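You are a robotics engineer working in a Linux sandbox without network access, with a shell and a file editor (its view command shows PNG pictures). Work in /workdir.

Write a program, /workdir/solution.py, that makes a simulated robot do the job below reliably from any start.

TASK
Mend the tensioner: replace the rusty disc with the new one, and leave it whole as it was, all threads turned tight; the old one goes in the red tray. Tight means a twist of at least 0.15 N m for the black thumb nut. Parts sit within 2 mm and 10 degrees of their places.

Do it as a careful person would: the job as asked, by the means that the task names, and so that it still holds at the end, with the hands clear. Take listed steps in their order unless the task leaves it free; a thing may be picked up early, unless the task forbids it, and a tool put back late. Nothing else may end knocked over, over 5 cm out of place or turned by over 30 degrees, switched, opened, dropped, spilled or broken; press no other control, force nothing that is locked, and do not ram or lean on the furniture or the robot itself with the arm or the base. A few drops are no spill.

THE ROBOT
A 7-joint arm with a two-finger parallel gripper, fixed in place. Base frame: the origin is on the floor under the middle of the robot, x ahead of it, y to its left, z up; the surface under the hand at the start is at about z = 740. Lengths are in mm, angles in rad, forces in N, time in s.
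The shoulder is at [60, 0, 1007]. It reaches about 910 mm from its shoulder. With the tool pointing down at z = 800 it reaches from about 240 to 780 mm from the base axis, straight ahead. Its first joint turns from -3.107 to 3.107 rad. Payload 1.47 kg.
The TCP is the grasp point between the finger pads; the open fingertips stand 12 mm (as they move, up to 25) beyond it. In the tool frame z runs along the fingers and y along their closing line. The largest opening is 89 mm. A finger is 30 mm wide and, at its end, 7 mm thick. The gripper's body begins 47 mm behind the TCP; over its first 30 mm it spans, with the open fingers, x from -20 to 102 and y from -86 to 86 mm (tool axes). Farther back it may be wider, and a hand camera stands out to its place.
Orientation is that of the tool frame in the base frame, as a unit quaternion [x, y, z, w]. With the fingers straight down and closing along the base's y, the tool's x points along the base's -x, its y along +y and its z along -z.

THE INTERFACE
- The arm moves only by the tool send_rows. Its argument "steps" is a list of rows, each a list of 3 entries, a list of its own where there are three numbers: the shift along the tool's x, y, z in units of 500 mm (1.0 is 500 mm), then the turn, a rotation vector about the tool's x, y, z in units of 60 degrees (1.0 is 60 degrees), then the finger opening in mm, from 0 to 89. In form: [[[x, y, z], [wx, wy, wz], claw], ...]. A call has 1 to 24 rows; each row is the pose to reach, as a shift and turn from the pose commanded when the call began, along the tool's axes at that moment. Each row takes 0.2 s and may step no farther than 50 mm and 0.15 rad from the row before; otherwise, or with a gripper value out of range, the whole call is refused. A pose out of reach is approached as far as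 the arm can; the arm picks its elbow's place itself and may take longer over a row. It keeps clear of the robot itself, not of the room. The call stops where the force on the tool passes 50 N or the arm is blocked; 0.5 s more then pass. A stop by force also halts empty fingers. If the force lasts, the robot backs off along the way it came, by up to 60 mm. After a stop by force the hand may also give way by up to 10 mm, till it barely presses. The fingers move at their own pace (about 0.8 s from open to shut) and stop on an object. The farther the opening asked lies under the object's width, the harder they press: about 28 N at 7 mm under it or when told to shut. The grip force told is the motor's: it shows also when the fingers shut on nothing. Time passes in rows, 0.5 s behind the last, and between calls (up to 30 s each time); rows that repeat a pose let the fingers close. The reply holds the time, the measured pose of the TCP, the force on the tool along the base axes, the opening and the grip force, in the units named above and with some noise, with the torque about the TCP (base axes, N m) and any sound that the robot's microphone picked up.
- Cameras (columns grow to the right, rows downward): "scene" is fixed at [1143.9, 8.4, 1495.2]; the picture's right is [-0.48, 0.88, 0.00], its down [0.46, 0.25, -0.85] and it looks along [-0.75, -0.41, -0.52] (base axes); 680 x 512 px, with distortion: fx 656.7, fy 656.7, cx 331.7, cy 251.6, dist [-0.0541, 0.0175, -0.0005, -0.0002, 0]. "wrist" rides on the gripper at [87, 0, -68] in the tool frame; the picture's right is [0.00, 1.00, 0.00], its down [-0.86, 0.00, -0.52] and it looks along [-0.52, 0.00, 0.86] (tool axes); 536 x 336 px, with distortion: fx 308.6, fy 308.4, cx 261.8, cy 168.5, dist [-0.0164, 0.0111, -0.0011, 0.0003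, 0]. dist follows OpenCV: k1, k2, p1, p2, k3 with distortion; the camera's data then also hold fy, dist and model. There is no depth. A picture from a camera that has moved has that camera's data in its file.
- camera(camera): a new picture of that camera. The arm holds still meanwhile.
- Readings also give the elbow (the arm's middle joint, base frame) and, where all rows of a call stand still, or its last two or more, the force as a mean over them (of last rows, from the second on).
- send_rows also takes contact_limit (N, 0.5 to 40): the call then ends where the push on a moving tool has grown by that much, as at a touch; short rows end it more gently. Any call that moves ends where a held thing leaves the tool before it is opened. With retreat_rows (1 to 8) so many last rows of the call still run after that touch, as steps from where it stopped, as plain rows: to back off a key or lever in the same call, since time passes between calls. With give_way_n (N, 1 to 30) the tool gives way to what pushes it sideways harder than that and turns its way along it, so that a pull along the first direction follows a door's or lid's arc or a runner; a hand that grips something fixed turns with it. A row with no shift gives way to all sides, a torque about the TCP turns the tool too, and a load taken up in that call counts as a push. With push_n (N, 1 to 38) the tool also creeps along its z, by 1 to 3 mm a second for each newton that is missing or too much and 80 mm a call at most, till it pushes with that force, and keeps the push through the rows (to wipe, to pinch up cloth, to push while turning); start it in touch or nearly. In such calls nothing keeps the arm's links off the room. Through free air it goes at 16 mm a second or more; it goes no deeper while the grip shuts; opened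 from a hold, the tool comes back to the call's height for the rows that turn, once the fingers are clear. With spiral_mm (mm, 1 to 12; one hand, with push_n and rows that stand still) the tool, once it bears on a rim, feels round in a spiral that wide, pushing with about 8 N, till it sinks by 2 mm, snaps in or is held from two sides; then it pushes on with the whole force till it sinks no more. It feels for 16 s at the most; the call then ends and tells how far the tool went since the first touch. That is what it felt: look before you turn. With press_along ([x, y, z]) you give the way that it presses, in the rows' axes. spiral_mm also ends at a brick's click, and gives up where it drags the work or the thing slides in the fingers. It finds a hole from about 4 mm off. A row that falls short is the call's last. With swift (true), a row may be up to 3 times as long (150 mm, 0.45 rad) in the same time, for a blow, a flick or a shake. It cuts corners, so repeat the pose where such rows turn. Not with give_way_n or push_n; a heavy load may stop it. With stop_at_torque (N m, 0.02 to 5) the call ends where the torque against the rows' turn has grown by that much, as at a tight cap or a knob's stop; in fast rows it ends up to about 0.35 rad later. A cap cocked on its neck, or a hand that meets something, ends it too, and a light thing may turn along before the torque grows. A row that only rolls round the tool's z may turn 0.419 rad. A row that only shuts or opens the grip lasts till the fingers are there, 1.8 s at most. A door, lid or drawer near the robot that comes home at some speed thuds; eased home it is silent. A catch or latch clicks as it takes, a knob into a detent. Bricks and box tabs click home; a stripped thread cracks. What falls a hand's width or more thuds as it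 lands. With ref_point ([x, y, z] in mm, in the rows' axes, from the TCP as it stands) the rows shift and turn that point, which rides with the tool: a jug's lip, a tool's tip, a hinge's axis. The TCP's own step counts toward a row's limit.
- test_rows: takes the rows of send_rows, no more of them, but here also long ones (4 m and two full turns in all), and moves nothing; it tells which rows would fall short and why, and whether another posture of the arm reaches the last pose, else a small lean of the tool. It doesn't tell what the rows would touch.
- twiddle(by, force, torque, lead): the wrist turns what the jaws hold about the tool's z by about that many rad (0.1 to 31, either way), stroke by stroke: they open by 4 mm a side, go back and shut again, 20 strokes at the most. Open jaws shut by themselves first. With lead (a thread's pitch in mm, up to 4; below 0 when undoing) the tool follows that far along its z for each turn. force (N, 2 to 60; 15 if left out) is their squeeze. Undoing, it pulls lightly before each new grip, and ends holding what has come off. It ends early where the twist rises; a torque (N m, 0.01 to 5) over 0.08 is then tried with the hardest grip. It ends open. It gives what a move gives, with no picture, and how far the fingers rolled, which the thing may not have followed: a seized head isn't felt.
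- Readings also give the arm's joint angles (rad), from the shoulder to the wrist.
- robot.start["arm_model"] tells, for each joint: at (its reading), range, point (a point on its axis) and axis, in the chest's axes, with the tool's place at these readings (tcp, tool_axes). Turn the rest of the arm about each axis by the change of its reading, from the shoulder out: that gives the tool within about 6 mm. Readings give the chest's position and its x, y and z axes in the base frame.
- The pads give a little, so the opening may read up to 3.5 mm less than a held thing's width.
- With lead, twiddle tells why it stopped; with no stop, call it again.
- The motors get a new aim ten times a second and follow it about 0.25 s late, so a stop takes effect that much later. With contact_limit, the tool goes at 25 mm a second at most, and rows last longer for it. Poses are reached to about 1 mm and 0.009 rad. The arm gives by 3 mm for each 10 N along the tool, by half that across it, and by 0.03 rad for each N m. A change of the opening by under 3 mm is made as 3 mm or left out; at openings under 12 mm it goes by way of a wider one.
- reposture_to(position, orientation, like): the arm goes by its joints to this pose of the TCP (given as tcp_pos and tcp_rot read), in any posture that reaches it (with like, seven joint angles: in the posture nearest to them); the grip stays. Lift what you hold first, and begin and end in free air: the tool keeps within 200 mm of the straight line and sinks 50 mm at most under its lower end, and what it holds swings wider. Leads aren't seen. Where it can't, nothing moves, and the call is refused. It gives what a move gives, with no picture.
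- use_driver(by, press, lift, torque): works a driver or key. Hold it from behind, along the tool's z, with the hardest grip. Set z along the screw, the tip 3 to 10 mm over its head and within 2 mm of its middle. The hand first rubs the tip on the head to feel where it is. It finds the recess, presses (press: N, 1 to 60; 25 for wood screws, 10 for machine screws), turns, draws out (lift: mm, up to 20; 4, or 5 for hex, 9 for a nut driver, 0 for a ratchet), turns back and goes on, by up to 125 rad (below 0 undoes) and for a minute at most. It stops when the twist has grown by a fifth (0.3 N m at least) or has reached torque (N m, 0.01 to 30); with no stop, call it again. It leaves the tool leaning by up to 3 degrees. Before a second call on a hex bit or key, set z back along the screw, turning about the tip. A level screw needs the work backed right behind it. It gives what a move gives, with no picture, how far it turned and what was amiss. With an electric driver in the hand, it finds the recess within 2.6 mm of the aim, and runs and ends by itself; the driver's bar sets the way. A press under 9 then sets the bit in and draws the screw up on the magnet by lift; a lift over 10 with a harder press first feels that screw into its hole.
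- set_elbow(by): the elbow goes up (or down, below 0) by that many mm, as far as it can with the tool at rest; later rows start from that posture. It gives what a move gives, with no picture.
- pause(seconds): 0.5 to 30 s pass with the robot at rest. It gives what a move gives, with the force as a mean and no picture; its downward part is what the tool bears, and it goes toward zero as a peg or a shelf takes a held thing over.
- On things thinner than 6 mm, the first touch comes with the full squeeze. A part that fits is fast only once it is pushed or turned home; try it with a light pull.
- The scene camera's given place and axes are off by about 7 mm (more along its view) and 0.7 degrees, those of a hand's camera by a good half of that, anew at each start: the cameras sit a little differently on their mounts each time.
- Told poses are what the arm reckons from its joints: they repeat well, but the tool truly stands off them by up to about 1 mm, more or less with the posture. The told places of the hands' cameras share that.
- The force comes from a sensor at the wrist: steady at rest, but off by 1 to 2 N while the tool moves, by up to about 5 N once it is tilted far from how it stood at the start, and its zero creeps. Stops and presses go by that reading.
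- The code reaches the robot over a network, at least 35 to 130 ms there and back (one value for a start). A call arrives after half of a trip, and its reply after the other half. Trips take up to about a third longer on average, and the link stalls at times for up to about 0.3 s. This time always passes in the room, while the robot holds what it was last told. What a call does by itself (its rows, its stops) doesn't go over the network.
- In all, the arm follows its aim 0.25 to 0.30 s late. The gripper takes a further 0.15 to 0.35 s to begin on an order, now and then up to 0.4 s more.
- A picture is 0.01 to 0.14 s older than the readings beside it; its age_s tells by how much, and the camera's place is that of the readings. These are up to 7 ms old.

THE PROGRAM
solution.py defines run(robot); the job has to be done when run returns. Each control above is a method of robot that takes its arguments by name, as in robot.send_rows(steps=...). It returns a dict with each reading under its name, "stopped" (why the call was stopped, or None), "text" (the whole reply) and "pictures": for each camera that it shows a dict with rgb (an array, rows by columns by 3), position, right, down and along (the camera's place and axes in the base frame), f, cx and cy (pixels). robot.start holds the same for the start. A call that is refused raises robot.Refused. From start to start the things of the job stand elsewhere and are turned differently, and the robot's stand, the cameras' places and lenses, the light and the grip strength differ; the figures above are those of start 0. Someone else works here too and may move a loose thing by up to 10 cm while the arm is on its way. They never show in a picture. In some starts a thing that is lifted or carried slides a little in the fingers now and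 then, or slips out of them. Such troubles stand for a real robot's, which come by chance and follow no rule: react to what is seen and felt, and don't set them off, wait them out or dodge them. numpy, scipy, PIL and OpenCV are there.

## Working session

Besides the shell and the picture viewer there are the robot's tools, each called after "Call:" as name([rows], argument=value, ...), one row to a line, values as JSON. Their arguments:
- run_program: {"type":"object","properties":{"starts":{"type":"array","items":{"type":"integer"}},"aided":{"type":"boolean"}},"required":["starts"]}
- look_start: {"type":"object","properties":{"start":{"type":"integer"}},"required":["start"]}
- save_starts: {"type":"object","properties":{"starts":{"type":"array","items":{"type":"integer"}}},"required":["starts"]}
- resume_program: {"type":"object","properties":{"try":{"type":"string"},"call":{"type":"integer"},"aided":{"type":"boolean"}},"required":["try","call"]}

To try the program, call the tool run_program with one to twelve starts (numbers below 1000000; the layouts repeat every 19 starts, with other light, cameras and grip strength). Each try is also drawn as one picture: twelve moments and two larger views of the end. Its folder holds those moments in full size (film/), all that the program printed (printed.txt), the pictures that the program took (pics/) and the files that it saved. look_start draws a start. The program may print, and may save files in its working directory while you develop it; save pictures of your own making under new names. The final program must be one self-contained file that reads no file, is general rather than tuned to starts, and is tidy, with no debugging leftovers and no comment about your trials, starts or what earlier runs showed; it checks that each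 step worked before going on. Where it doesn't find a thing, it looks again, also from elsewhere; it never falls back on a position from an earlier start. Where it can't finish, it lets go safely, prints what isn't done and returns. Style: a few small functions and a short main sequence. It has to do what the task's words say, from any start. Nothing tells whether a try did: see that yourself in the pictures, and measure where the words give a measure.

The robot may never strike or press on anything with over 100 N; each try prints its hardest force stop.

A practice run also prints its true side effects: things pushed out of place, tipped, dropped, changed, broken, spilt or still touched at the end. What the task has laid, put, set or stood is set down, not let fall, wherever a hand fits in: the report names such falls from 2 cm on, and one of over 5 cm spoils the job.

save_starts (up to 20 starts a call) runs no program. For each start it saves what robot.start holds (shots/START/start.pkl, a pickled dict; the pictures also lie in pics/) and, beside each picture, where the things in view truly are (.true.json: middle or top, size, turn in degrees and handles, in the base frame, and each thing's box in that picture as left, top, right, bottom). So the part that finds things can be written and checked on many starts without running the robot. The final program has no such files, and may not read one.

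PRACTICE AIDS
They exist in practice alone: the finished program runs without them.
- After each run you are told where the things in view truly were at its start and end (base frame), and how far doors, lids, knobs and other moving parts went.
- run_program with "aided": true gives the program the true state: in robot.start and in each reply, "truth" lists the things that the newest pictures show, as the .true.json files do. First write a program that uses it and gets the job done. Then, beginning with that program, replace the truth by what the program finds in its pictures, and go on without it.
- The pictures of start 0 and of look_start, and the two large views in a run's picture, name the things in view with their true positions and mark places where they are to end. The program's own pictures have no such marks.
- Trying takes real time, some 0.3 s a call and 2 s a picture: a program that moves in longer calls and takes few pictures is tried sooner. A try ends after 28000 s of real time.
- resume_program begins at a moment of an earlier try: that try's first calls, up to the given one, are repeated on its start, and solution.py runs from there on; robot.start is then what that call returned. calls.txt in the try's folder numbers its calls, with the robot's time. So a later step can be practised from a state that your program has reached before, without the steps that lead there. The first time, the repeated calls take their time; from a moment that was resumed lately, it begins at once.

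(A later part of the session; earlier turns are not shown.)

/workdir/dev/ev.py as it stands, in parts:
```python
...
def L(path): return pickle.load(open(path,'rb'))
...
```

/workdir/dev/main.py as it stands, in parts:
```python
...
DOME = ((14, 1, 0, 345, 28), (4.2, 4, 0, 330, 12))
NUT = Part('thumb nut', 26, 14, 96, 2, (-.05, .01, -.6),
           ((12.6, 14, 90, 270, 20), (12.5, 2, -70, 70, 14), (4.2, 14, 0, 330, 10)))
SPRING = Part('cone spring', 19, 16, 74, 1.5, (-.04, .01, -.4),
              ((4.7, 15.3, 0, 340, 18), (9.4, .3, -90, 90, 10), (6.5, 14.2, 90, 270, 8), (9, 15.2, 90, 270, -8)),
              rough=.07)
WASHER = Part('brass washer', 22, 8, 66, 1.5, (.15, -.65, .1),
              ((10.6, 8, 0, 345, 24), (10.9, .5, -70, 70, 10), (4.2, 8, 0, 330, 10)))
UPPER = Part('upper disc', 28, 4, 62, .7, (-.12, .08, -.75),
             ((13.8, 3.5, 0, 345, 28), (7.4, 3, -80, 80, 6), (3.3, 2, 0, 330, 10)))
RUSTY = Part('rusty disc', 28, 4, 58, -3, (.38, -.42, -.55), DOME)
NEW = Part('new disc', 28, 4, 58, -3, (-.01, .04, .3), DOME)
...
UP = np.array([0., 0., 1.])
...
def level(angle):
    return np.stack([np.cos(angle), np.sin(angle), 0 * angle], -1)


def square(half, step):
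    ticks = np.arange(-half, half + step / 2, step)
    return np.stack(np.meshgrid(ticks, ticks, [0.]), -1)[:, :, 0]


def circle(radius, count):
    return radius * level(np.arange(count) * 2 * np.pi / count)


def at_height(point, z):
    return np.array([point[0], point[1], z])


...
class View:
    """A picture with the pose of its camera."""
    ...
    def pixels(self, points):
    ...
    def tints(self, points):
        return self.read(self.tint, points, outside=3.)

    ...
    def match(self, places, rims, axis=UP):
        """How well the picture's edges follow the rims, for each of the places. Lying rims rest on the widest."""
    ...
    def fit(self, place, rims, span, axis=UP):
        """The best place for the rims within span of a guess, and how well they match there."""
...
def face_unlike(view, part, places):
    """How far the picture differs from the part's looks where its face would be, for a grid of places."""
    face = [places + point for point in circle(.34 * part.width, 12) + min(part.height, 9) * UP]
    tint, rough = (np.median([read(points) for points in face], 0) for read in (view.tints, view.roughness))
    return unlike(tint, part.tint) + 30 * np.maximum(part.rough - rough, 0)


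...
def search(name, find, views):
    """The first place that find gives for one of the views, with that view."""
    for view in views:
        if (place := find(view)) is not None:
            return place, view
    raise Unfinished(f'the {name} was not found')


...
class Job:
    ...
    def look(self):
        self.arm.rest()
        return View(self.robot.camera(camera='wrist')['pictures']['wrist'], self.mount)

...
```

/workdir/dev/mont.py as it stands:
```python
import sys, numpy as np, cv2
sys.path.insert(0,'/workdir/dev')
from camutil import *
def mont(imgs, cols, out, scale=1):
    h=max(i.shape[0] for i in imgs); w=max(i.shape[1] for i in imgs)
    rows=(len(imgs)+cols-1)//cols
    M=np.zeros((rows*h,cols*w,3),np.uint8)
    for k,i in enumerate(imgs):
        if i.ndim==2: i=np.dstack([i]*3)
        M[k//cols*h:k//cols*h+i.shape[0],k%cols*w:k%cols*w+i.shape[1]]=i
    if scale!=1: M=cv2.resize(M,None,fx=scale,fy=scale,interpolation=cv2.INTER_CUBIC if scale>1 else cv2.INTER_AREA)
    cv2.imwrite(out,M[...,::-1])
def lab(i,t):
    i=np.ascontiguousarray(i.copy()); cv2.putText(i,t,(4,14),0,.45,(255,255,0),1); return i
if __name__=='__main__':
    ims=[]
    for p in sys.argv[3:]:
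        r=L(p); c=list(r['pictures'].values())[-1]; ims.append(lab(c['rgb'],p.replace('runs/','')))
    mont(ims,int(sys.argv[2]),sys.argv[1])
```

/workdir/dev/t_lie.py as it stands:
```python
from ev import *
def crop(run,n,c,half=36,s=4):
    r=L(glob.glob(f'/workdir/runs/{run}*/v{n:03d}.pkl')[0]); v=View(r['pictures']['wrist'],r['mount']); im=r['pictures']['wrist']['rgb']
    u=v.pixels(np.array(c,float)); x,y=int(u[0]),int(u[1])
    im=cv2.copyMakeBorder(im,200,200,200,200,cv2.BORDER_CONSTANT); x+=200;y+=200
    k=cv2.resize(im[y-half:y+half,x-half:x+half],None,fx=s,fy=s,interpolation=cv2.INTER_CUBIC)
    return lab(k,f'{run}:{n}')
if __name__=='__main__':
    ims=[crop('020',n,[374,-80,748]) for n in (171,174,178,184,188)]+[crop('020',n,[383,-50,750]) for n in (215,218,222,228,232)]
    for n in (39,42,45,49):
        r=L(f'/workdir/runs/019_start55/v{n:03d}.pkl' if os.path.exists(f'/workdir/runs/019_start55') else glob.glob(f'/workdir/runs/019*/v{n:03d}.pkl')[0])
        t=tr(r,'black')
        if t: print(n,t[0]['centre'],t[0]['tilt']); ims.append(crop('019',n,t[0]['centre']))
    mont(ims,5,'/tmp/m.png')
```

```bash
cd /workdir; grep -A15 "> tip rusty" runs/022_start16/log.txt | sed -E 's/ +/ /g; s/T \[[^]]*\]//' | cut -c1-120; grep -B12 "> tip rusty" runs/022_start16/log.txt | grep -E "#" | tail -5| sed -E 's/ +/ /g; s/T \[[^]]*\]//' | cut -c1-120; for s in 0 16; do grep -A13 "> tip cone" runs/022_start$s/log.txt | grep -o " w [0-9.]*" | awk '{printf "%s ", $2} NR%13==0{print ""}'; done; cd dev; cat > t_lie2.py <<'EOF'
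from t_lie import *
import re
# data set of tipped parts: (run, call, name, centre, tilt)
def data():
    out=[]
    for d in sorted(glob.glob('/workdir/runs/02[1-9]_*')):
        calls=[]; 
        for l in open(d+'/log.txt'):
            if '> tip ' in l: calls=[]
            m=re.search(r'#(\d+) camera',l)
            if m: calls.append(int(m.group(1)))
            m=re.search(r'TRUE ([a-z ]+) (\[[^]]*\]) (\d+)',l)
            if m:
                for n in calls[-5:]: out.append((os.path.basename(d),n,m.group(1),np.array(eval(m.group(2))),int(m.group(3))))
    return out
if __name__=='__main__':
    D=[x for x in data() if x[2].startswith(sys.argv[1]) and x[4] in eval(sys.argv[2])]
    print(len(D))
    mont([lab(crop(r,n,c,half=32,s=2),'            %d'%t) for r,n,k,c,t in D][:60],10,'/tmp/m.png')
EOF
python t_lie2.py cone "(90,122,180)"
```

```text
1005.9 > tip rusty disc [ -12.8 -321.9 740. ] 1.83
1007.6 #643 send_ 4 p [ -30.7 -317.7 814. ] F [-0.4 0. -0.1]  w 57.8 j [-1.2 2. ] 
1010.2 #644 send_ 10 p [ 0.9 -325.1 813. ] F [-0.3 0. 0. ]  w 57.8 j [-0.7 2.6] 
1012.3 #645 send_ 7 contact=3 p [ 0.2 -324.6 786.7] F [-0.1 0.1 0. ]  w 57.8 j [-0.6 2.6] 
1015.8 #646 send_ 19 contact=3 p [ 0.9 -324.9 768.4] F [ 0. -0.1 0.6]  w 57.8 j [-0.6 2.7] stopped in row 14: the force 
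1016.6 #647 send_ 1 p [ 0.7 -325.1 769.4] F [-0.1 0. 0.2]  w 57.8 j [-0.6 2.7] 
1018.0 #648 send_ 1 p [ 0.7 -325.1 769.4] F [ 0. -0. 0.1]  w 17.5 j [-0.6 2.7] 
1019.3 #649 send_ 3 p [ 0.3 -324.7 813.5] F [ 0.1 -0.1 0.1]  w 17.5 j [-0.7 2.6] 
1022.9 #650 send_ 15 p [ -42.3 -314.4 800.3] F [-0.3 0.1 -0.3]  w 17.5 j [-1.7 1.5] 
1024.9 #651 send_ 7 contact=3 p [ -42. -314.8 775.2] F [-0.4 0.1 -0.1]  w 17.5 j [-1.8 1.4] 
1026.8 #652 send_ 19 contact=3 p [ -42.2 -315.1 769.2] F [-0.6 0.2 0.2]  w 17.5 j [-1.9 1.4] stopped in row 6: the force
1027.6 #653 send_ 1 p [ -42.1 -314.9 770.1] F [-0.5 0.2 -0.3]  w 17.5 j [-1.8 1.4] 
1029.1 #654 send_ 1 p [ -42.1 -314.8 770.1] F [-0.4 0.2 -0.3]  w 57.8 j [-1.8 1.4] 
1030.3 #655 send_ 3 p [ -41.9 -314.6 800.5] F [-0.5 0.5 -0.3]  w 57.8 j [-1.7 1.5] 
1031.9 #656 send_ 5 p [ -30.4 -317.4 814. ] F [-0.7 0.2 0.6]  w 57.8 j [-1.2 2. ] 
1031.9 < tip [ -17.7 -320.8 740. ] cpu 0.0
 999.8 #638 send_ 4 contact=3 p [ -14. -322.2 770. ] F [-0.4 0.1 -0.1]  w 27.7 j [-1.6 2. ] 
1001.4 #639 send_ 8 contact=3 p [ -14.2 -321.6 765.2] F [-0.2 0.3 0.4]  w 27.7 j [-1.7 1.9] stopped in row 5: the force 
1002.6 #640 send_ 1 p [ -14.2 -321.6 765.2] F [-0.5 0.2 0. ]  w 38.3 j [-1.7 1.9] 
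1005.1 #641 send_ 9 p [ -13.7 -321.8 889.1] F [-0.1 0.1 -0.4]  w 38.3 j [-0.9 2. ] 
1005.9 #642 send_ 1 p [ -13.1 -320.9 888.9] F [-0.4 -0.1 -0.1]  w 38.3 j [-0.9 2. ] 
49.1 49.1 49.1 49.1 49.1 19.2 19.2 19.2 19.2 19.2 19.2 49.1 49.1 
48.9 48.9 48.9 48.9 48.9 19.7 19.7 19.7 19.7 19.7 19.7 49.1 49.1 
48.9 48.9 48.9 48.9 48.9 19.7 19.7 19.7 19.7 19.7 19.7 48.3 48.3 
48.9 48.9 48.9 48.9 48.9 19.2 19.2 19.2 19.2 19.2 19.2 48.9 48.9 
49.2 49.2 49.2 49.2 49.2 19.1 19.1 19.1 19.1 19.1 19.1 49.2 49.2 
48.5 48.5 48.5 48.5 48.5 19.1 19.1 19.1 19.1 19.1 19.1 48.8 48.8 
48.8 48.8 48.8 48.8 48.8 16.8 16.8 16.5 16.5 16.5 16.5 48.8 48.8 
49.5 49.5 49.5 49.5 49.5 15.8 15.8 15.8 15.8 15.8 15.8 48.8 48.8 
50
```

View /tmp/m.png

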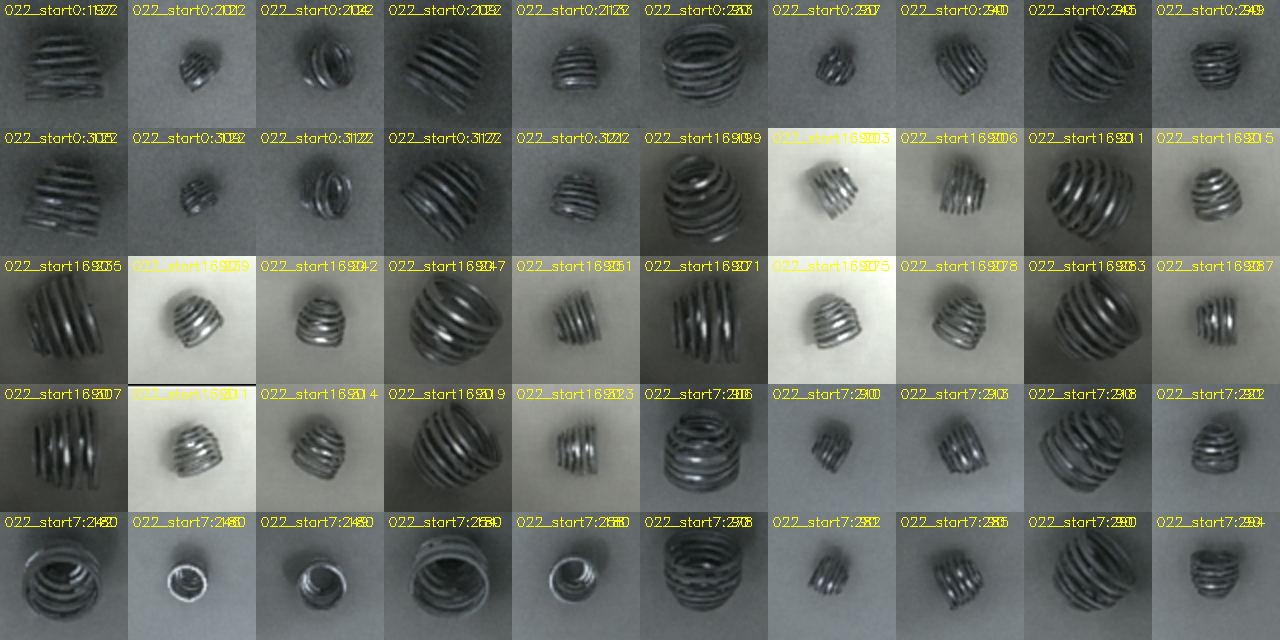

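```bash
cd /workdir; for s in 16 0 7; do echo == $s; grep -A4 "> tip " runs/022_start$s/log.txt | grep -E "> tip|stopped" | sed -E 's/ +/ /g; s/T \[[^]]*\]//; s/stopped.*//; s/contact=3//' | paste - - | cut -c1-140; done; cd dev; python - <<'EOF'
from ev import *
r=L('/workdir/runs/022_start16/v%03d.pkl'%[int(f[-7:-4]) for f in sorted(glob.glob('/workdir/runs/022_start16/v*.pkl'))][-1])
cv2.imwrite('/tmp/m.png',r['pictures']['wrist']['rgb'][...,::-1])
EOF
```

```text
== 16
 276.3 > tip cone spring [ -12.8 -321.9 740. ] 1.57	 285.9 #184 send_ 19  p [ 0.9 -325. 768.3] F [ 0.3 -0.2 0.2]  w 49.2 j [0.2 2.9] 
 329.7 > tip cone spring [ -23.5 -319.4 740. ] 1.57	 340.2 #220 send_ 19  p [ -10. -323. 764.5] F [ 0. -0.2 0.2]  w 48.5 j [0.2 2.9] 
 384.0 > tip cone spring [ -37. -302. 740.] 1.57	 394.4 #256 send_ 19  p [ -23.3 -306.9 762.6] F [-0.1 -0.2 0.5]  w 48.8 j [0.3 3. ] 
 438.1 > tip cone spring [ -47.5 -298.6 740. ] 1.57	 448.5 #292 send_ 19  p [ -34.2 -304.2 762.8] F [ 0.2 -0.3 0.6]  w 49.5 j [0.4 3. ] 
 558.3 > tip thumb nut [ -12.8 -321.9 740. ] 1.57	 568.6 #364 send_ 19  p [ 0.8 -325.5 768.7] F [-0.2 0.3 0.5]  w 56.1 j [0.3 3. ] 
 612.7 > tip thumb nut [ -22.6 -319.7 740. ] 1.57	 622.8 #400 send_ 19  p [ -8.9 -323.3 765.1] F [-0.1 0. 0.2]  w 56.1 j [0.2 2.9] 
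 667.8 > tip thumb nut [ -38. -317. 740.] 1.57	 678.6 #436 send_ 19  p [ -24.5 -321.3 762.5] F [0.1 0.1 0.8]  w 56.1 j [0.2 2.9] 
 722.9 > tip thumb nut [ -47.6 -314. 740. ] 1.57	 733.5 #472 send_ 19  p [ -34.8 -319. 762.4] F [-0.1 -0.1 0.3]  w 56.1 j [0.2 2.9] 
 840.7 > tip brass washer [ -12.8 -321.9 740. ] 1.57	 851.2 #544 send_ 19  p [ 1.8 -325.6 762.6] F [ 0. -0.2 0.6]  w 52.5 j [0.2 2.9] 
 894.8 > tip brass washer [ -19.6 -320.3 740. ] 1.57	 906.1 #580 send_ 19  p [ -6.1 -323.6 762.5] F [0. 0. 0.6]  w 51.5 j [0.2 2.9] 
1005.9 > tip rusty disc [ -12.8 -321.9 740. ] 1.83	1015.8 #646 send_ 19  p [ 0.9 -324.9 768.4] F [ 0. -0.1 0.6]  w 57.8 j [-0.6 2.7] 
== 0
 261.0 > tip cone spring [ 245.9 -272.7 740.3] 1.57	 271.3 #182 send_ 19  p [ 234.1 -280.8 762.3] F [-0.2 0.3 1.3]  w 49.1 j [-0.3 -3. ] 
 313.4 > tip cone spring [ 255. -266.5 740.3] 1.57	 322.9 #218 send_ 19  p [ 243.5 -275. 768.4] F [-0.2 0.1 0.6]  w 48.9 j [-0.4 -3. ] 
 365.0 > tip cone spring [ 266. -254. 740.3] 1.57	 374.7 #254 send_ 19  p [ 255.3 -263.3 768.7] F [-0.5 0.4 0.9]  w 48.9 j [-0.5 -3. ] 
 416.4 > tip cone spring [ 274.5 -247.1 740.3] 1.57	 426.5 #290 send_ 19  p [ 264.6 -256.9 764.1] F [-0.5 0.4 1.1]  w 48.9 j [-0.6 -3. ] 
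 520.4 > tip thumb nut [ 245.9 -272.7 740.3] 1.57	 530.8 #359 send_ 19  p [ 234.3 -281. 762.1] F [-0.3 0.5 1. ]  w 55.6 j [-0.7 -3.1] 
 572.8 > tip thumb nut [ 254.2 -267. 740.3] 1.57	 582.4 #395 send_ 19  p [ 243.2 -276.1 768.5] F [-0.1 0.2 0.4]  w 55.9 j [-0.7 -3.1] 
 624.0 > tip thumb nut [ 263. -260. 740.3] 1.57	 633.5 #431 send_ 19  p [ 252.5 -269.2 768.7] F [0. 0.3 0. ]  w 55.9 j [-0.7 -3.1] 
 675.6 > tip thumb nut [ 270.9 -253.8 740.3] 1.57	 685.5 #467 send_ 19  p [ 260.6 -263.4 767.5] F [0.2 0.7 0.7]  w 55.9 j [-0.7 -3.1] 
 780.7 > tip brass washer [ 245.9 -272.7 740.3] 1.57	 791.2 #536 send_ 19  p [ 235. -281. 762.3] F [ 0.1 -0.1 1.3]  w 52.4 j [-0.7 -3.1] 
 833.1 > tip brass washer [ 251.7 -268.7 740.3] 1.57	 843.5 #572 send_ 19  p [ 240.7 -277.4 762.2] F [0.3 0.1 1.2]  w 51.6 j [-0.7 -3.1] 
 930.6 > tip rusty disc [ 245.9 -272.7 740.3] 1.83	 941.1 #635 send_ 19  p [ 235. -281. 761.7] F [0.4 0. 1.4]  w 57.5 j [-2.2 -2.3] 
== 7
 279.3 > tip cone spring [386. 51.3 739.6] 1.57	 289.9 #191 send_ 19  p [388.3 37. 762.4] F [ 0.3 -0.2 0.1]  w 49.1 j [ 0. -2.9] 
 332.4 > tip cone spring [384.3 62.2 739.6] 1.57	 342.9 #227 send_ 19  p [387.2 48.3 762.3] F [ 0.5 -0.2 0. ]  w 48.9 j [-0.1 -2.9] 
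 385.1 > tip cone spring [381. 72. 739.6] 1.57	 395.6 #263 send_ 19  p [384.5 58. 762.4] F [ 0.2 -0.1 0. ]  w 48.9 j [-0.1 -2.9] 
 438.3 > tip cone spring [378.6 82.7 739.6] 1.57	 449.8 #299 send_ 19  p [382.4 68.9 762.3] F [0.3 0. 0. ]  w 48.9 j [-0.2 -3. ] 
 544.9 > tip thumb nut [386. 51.3 739.6] 1.57	 555.3 #368 send_ 19  p [388.7 37.4 762.3] F [ 0.2 -0.2 0.1]  w 55.6 j [-0.4 -3. ] 
 598.4 > tip thumb nut [384.4 61.2 739.6] 1.57	 609.0 #404 send_ 19  p [387.4 47.5 761.9] F [0.2 0.1 0.4]  w 55.6 j [-0.4 -3. ] 
 651.5 > tip thumb nut [383. 77. 739.6] 1.57	 661.9 #440 send_ 19  p [387.1 63.7 761.9] F [ 0.4 -0.1 0.2]  w 55.6 j [-0.4 -3. ] 
 704.0 > tip thumb nut [380.7 86.7 739.6] 1.57	 714.5 #476 send_ 19  p [384.7 73.4 761.9] F [ 0.5 -0.1 0.5]  w 55.6 j [-0.5 -3. ] 
 809.0 > tip brass washer [386. 51.3 739.6] 1.57	 819.4 #545 send_ 19  p [389. 37.4 762.2] F [-0.1 0. 0.4]  w 52.1 j [-0.5 -3. ] 
 861.9 > tip brass washer [384.9 58.2 739.6] 1.57	 872.2 #581 send_ 19  p [388. 44.4 762.2] F [ 0. -0.4 0.4]  w 51.6 j [-0.5 -3. ] 
 964.2 > tip rusty disc [386. 51.3 739.6] 1.83	 974.6 #644 send_ 19  p [388.9 37.7 762. ] F [0.4 0.3 0.4]  w 57.5 j [-0.7 -3.1] 
```

```bash
cd /workdir/dev; python t_lie2.py black "(90,180)"; cp /tmp/m.png /tmp/m1.png; python t_lie2.py black "(0,)"; python - <<'EOF'
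import cv2,numpy as np
a=cv2.imread('/tmp/m1.png'); b=cv2.imread('/tmp/m.png'); m=np.vstack([a,b]); cv2.imwrite('/tmp/m.png',(255*(m/255.)**.6).astype(np.uint8))
EOF
```

```text
45
15
```

View /tmp/m.png

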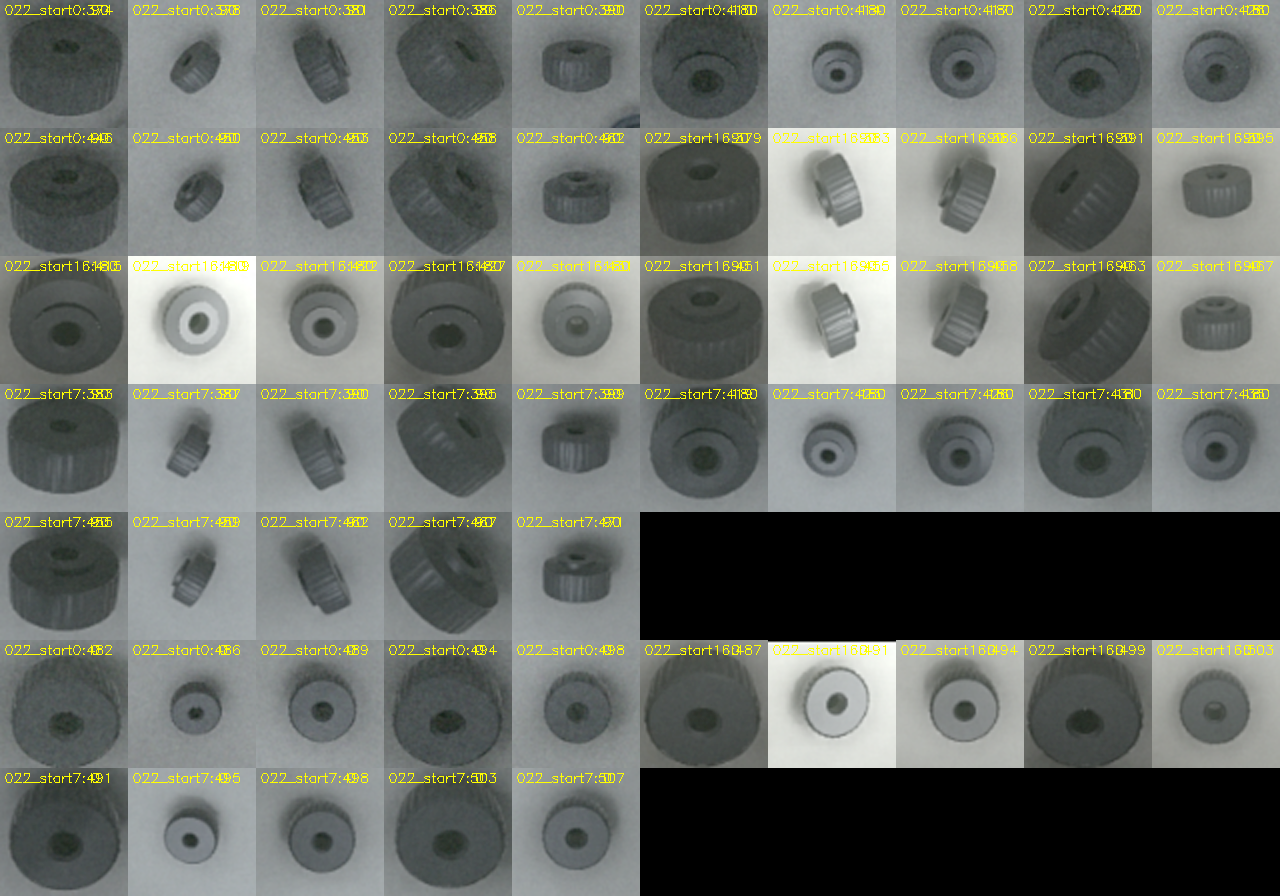

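```bash
cd /workdir/dev; cat > t_pose.py <<'EOF'
from t_lie2 import *
from itertools import groupby
K={'cone':SPRING,'blac':NUT,'bras':WASHER,'rust':RUSTY,'disc':UPPER}
def states():
    D=data(); out=[]
    for i in range(0,len(D),5):
        g=D[i:i+5]; run,_,name,c,t=g[0]; vs=[]
        for _,n,*_ in g:
            r=L(f'/workdir/runs/{run}/v{n:03d}.pkl'); vs.append(View(r['pictures']['wrist'],r['mount']))
        out.append((run,g[0][1],K[name[:4]],at_height(c,r['stud'][2]),t,vs))
    return out
def joint(vs,look,place,half=6):
    pl=place+square(half,.6).reshape(-1,3); s=np.mean([v.match(pl,look.rims,np.array(look.axis)) for v in vs],0); return s.max(),pl[s.argmax()]-place
def lying(part,r,offs,arc=100,n=16,H=12):
    rims=tuple((r,o,-arc,arc,n) for o in offs)
    return [part._replace(height=part.width,rims=rims,axis=tuple(level(h)),tips=1) for h in np.arange(H)*np.pi/H]
INV={NUT:((12.6,11,90,270,20),(12.6,.3,-70,70,14),(4.2,14,0,330,10),(7.5,14,-90,90,8)),
     SPRING:((9.3,15,0,345,20),(7.3,15,0,345,12),(4.7,.7,110,250,6)), WASHER:WASHER.rims, UPPER:DOME, RUSTY:UPPER.rims}
LY={NUT:(12.6,(-5.5,5.5)),WASHER:(10.8,(-4,4)),SPRING:(9,(-6,-4.5,-3,-1.5,0,1.5,3,4.5,6),60,5)}
if __name__=='__main__':
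    S=states(); pickle.dump([(a,b,c.name,d,e) for a,b,c,d,e,_ in S],open('/tmp/states.pkl','wb'))
    for run,n,part,place,t,vs in sorted(S,key=lambda s:(s[2].name,s[4])):
        for use in ((1,2,4),(0,3)):
            v=[vs[i] for i in use]
            up=joint(v,part,place); inv=joint(v,part._replace(rims=INV[part]),place)
            ly=[joint(v,l,place) for l in lying(part,*LY[part])] if part in LY else [(0,np.zeros(3))]
            k=int(np.argmax([x[0] for x in ly]))
            if use[0]: print(run[4:],n,part.name[:6],'%3d'%t,end=' ')
            print('| up %.2f inv %.2f ly %.2f h%3d'%(up[0],inv[0],ly[k][0],k*15),np.round(max(up,inv,ly[k],key=lambda x:x[0])[1][:2],0),end=' ')
        print()
EOF
python t_pose.py
```

```text
start9 307 brass   90 | up 0.64 inv 0.64 ly 0.85 h105 [ 1. -1.] | up 0.59 inv 0.59 ly 0.95 h105 [ 1. -1.] 
start0 551 brass   90 | up 0.65 inv 0.65 ly 0.95 h 30 [-1.  0.] | up 0.62 inv 0.62 ly 0.99 h 30 [-1.  0.] 
start16 559 brass   90 | up 0.70 inv 0.70 ly 1.06 h165 [-1. -1.] | up 0.60 inv 0.60 ly 1.07 h165 [-1. -1.] 
start7 560 brass   90 | up 0.67 inv 0.67 ly 0.98 h105 [-1.  1.] | up 0.62 inv 0.62 ly 1.08 h105 [-1.  1.] 
start0 587 brass  180 | up 1.93 inv 1.93 ly 0.68 h 30 [-1.  0.] | up 1.44 inv 1.44 ly 0.66 h 60 [-1.  1.] 
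start16 595 brass  180 | up 1.67 inv 1.67 ly 0.56 h135 [-1. -1.] | up 1.26 inv 1.26 ly 0.57 h150 [-1. -1.] 
start7 596 brass  180 | up 1.89 inv 1.89 ly 0.69 h  0 [-1.  1.] | up 1.40 inv 1.40 ly 0.63 h120 [-1.  1.] 
start0 269 cone s   0 | up 1.36 inv 0.65 ly 0.55 h105 [-1. -1.] | up 1.19 inv 0.88 ly 0.59 h 75 [-1. -1.] 
start7 314 cone s   0 | up 1.47 inv 0.76 ly 0.64 h135 [-2.  1.] | up 1.12 inv 0.81 ly 0.54 h135 [-1.  1.] 
start0 233 cone s  90 | up 0.65 inv 0.68 ly 0.72 h 60 [ 1. -2.] | up 0.57 inv 0.73 ly 0.99 h 60 [1. 2.] 
start16 199 cone s  90 | up 0.63 inv 0.78 ly 0.68 h 15 [ 1. -2.] | up 0.63 inv 0.66 ly 1.03 h  0 [-3. -2.] 
start16 235 cone s  90 | up 0.64 inv 0.73 ly 0.69 h105 [ 1. -1.] | up 0.63 inv 0.53 ly 1.05 h 90 [0. 2.] 
start16 271 cone s  90 | up 0.66 inv 0.73 ly 0.66 h 75 [ 1. -2.] | up 0.61 inv 0.54 ly 1.05 h 75 [1. 1.] 
start16 307 cone s  90 | up 0.70 inv 0.74 ly 0.65 h 75 [ 0. -1.] | up 0.64 inv 0.52 ly 1.02 h 75 [2. 2.] 
start7 206 cone s  90 | up 0.73 inv 0.78 ly 0.69 h105 [-1.  1.] | up 0.70 inv 0.80 ly 0.96 h 90 [-1. -3.] 
start7 278 cone s  90 | up 0.70 inv 0.70 ly 0.66 h 75 [-1.  1.] | up 0.70 inv 0.74 ly 0.95 h105 [-1.  2.] 
start0 197 cone s 122 | up 0.62 inv 0.64 ly 0.73 h 30 [-2. -4.] | up 0.53 inv 0.63 ly 0.92 h 30 [1. 4.] 
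start0 305 cone s 122 | up 0.57 inv 0.63 ly 0.68 h 30 [-4. -3.] | up 0.55 inv 0.64 ly 0.87 h 30 [4. 3.] 
start7 242 cone s 180 | up 0.80 inv 1.33 ly 0.69 h 15 [-1.  2.] | up 0.79 inv 1.19 ly 0.88 h120 [-2.  1.] 
start16 661 rusty    0 | up 1.88 inv 1.74 ly 0.00 h  0 [-1. -1.] | up 1.55 inv 1.28 ly 0.00 h  0 [-1. -1.] 
start0 650 rusty  180 | up 1.83 inv 1.79 ly 0.00 h  0 [-1.  0.] | up 1.40 inv 1.55 ly 0.00 h  0 [-1. -1.] 
start7 659 rusty  180 | up 1.86 inv 1.81 ly 0.00 h  0 [-2.  1.] | up 1.46 inv 1.55 ly 0.00 h  0 [-1.  0.] 
start0 482 thumb    0 | up 1.75 inv 1.26 ly 0.60 h165 [-1. -1.] | up 1.45 inv 0.77 ly 0.70 h 60 [-1. -1.] 
start16 487 thumb    0 | up 1.77 inv 1.23 ly 0.66 h120 [-1. -1.] | up 1.60 inv 0.92 ly 0.69 h135 [-1. -1.] 
start7 491 thumb    0 | up 1.79 inv 1.26 ly 0.60 h  0 [-1.  0.] | up 1.58 inv 0.91 ly 0.72 h120 [-1.  1.] 
start0 374 thumb   90 | up 0.86 inv 0.78 ly 1.13 h 30 [0. 1.] | up 0.71 inv 0.56 ly 1.06 h 30 [-1.  1.] 
start0 446 thumb   90 | up 0.83 inv 0.77 ly 1.13 h 45 [-2. -2.] | up 0.79 inv 0.65 ly 1.12 h 45 [-2. -2.] 
start16 379 thumb   90 | up 0.89 inv 0.73 ly 1.23 h165 [-2.  0.] | up 0.78 inv 0.74 ly 1.04 h165 [-1.  0.] 
start16 451 thumb   90 | up 0.86 inv 0.79 ly 1.08 h165 [ 1. -1.] | up 0.73 inv 0.59 ly 1.29 h165 [ 2. -1.] 
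start7 383 thumb   90 | up 0.77 inv 0.69 ly 1.05 h105 [-1.  2.] | up 0.94 inv 0.70 ly 1.24 h105 [-1.  1.] 
start7 455 thumb   90 | up 0.74 inv 0.71 ly 1.21 h105 [-1. -1.] | up 0.91 inv 0.69 ly 1.57 h105 [ 0. -1.] 
start0 410 thumb  180 | up 1.72 inv 1.66 ly 0.70 h 45 [ 0. -1.] | up 1.25 inv 1.35 ly 0.60 h 45 [-1. -1.] 
start16 415 thumb  180 | up 1.78 inv 1.77 ly 0.70 h135 [-1. -1.] | up 1.51 inv 1.54 ly 0.57 h150 [-1.  0.] 
start7 419 thumb  180 | up 1.80 inv 1.75 ly 0.69 h150 [-1.  1.] | up 1.47 inv 1.56 ly 0.64 h120 [-1.  1.] 
start3 199 upper    0 | up 0.88 inv 0.95 ly 0.00 h  0 [-1.  1.] | up 0.81 inv 0.88 ly 0.00 h  0 [-1.  1.] 
start9 199 upper    0 | up 0.87 inv 0.92 ly 0.00 h  0 [ 1. -1.] | up 0.85 inv 0.91 ly 0.00 h  0 [ 1. -1.] 
start3 235 upper  180 | up 0.28 inv 0.32 ly 0.00 h  0 [-1. -0.] | up 0.92 inv 0.89 ly 0.00 h  0 [-1.  1.] 
start9 235 upper  180 | up 1.60 inv 1.64 ly 0.00 h  0 [ 1. -2.] | up 1.79 inv 1.61 ly 0.00 h  0 [ 1. -1.] 
```

```bash
cd /workdir/dev; cat > t_pose2.py <<'EOF'
from t_pose import *
S=[s for s in states() if s[2] in (UPPER,RUSTY)]
ims=[]
for run,n,part,place,t,vs in S:
    print(run,n,part.name,t)
    for v in vs:
        look=NEW if (part is UPPER and t==0) else part
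        p,sc=v.fit(place,look.rims,2.4)
        face=[p[None,None]+q for q in circle(.34*28,12)+4*UP]
        print('   ',np.median([v.tints(f) for f in face],0)[0,0],'%.2f'%sc,'unlike NEW %.2f UPPER %.2f RUSTY %.2f'%tuple(face_unlike(v,k,p[None,None]).item() for k in (NEW,UPPER,RUSTY)))
        u=v.pixels(place).astype(int); im=cv2.copyMakeBorder(v.picture['rgb'],50,50,50,50,0)
        ims.append(lab(cv2.resize(im[u[1]+14:u[1]+86,u[0]+14:u[0]+86],None,fx=2,fy=2),f'{part.name[:5]} {t}'))
mont(ims,10,'/tmp/m.png')
EOF
python t_pose2.py | head -26
```

```text
021_start3 199 upper disc 0
    [-0.03  0.02 -0.16] 0.78 unlike NEW 0.72 UPPER 1.32 RUSTY 3.03
    [-0.    0.02  0.29] 1.17 unlike NEW 0.28 UPPER 1.89 RUSTY 3.08
    [0.06 0.01 0.38] 1.08 unlike NEW 1.03 UPPER 2.42 RUSTY 2.91
    [-0.04  0.03 -0.14] 1.03 unlike NEW 0.71 UPPER 1.24 RUSTY 3.10
    [-0.03  0.02  0.02] 0.80 unlike NEW 0.48 UPPER 1.48 RUSTY 3.07
021_start3 235 upper disc 180
    [0.   0.01 0.2 ] 0.03 unlike NEW 0.52 UPPER 1.90 RUSTY 2.98
    [-0.    0.01  0.22] 0.03 unlike NEW 0.50 UPPER 1.89 RUSTY 3.00
    [-0.    0.01  0.09] 0.04 unlike NEW 0.58 UPPER 1.79 RUSTY 2.94
    [-0.11  0.1  -0.8 ] 1.85 unlike NEW 2.17 UPPER 0.21 RUSTY 3.56
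    [1.45 1.57 1.34] 0.80 unlike NEW 30.10 UPPER 22.68 RUSTY 11.44
021_start9 199 upper disc 0
    [-0.04  0.03 -0.25] 0.81 unlike NEW 0.81 UPPER 1.21 RUSTY 3.05
    [-0.01  0.06  0.29] 1.05 unlike NEW 0.30 UPPER 1.75 RUSTY 3.24
    [-0.    0.07  0.37] 1.00 unlike NEW 0.44 UPPER 1.85 RUSTY 3.30
    [-0.04  0.03 -0.18] 1.16 unlike NEW 0.76 UPPER 1.18 RUSTY 3.11
    [-0.03  0.03 -0.05] 0.88 unlike NEW 0.53 UPPER 1.38 RUSTY 3.09
021_start9 235 upper disc 180
    [-0.14  0.07 -1.05] 1.92 unlike NEW 2.49 UPPER 0.44 RUSTY 3.57
    [-0.11  0.13 -0.52] 1.49 unlike NEW 2.16 UPPER 0.63 RUSTY 3.65
    [-0.11  0.14 -0.52] 1.60 unlike NEW 2.19 UPPER 0.68 RUSTY 3.67
    [-0.14  0.06 -1.11] 1.80 unlike NEW 2.60 UPPER 0.54 RUSTY 3.60
    [-0.12  0.1  -0.85] 1.84 unlike NEW 2.33 UPPER 0.27 RUSTY 3.62
022_start0 650 rusty disc 180
    [ 0.38 -0.42 -0.82] 1.53 unlike NEW 8.64 UPPER 7.33 RUSTY 0.33
```

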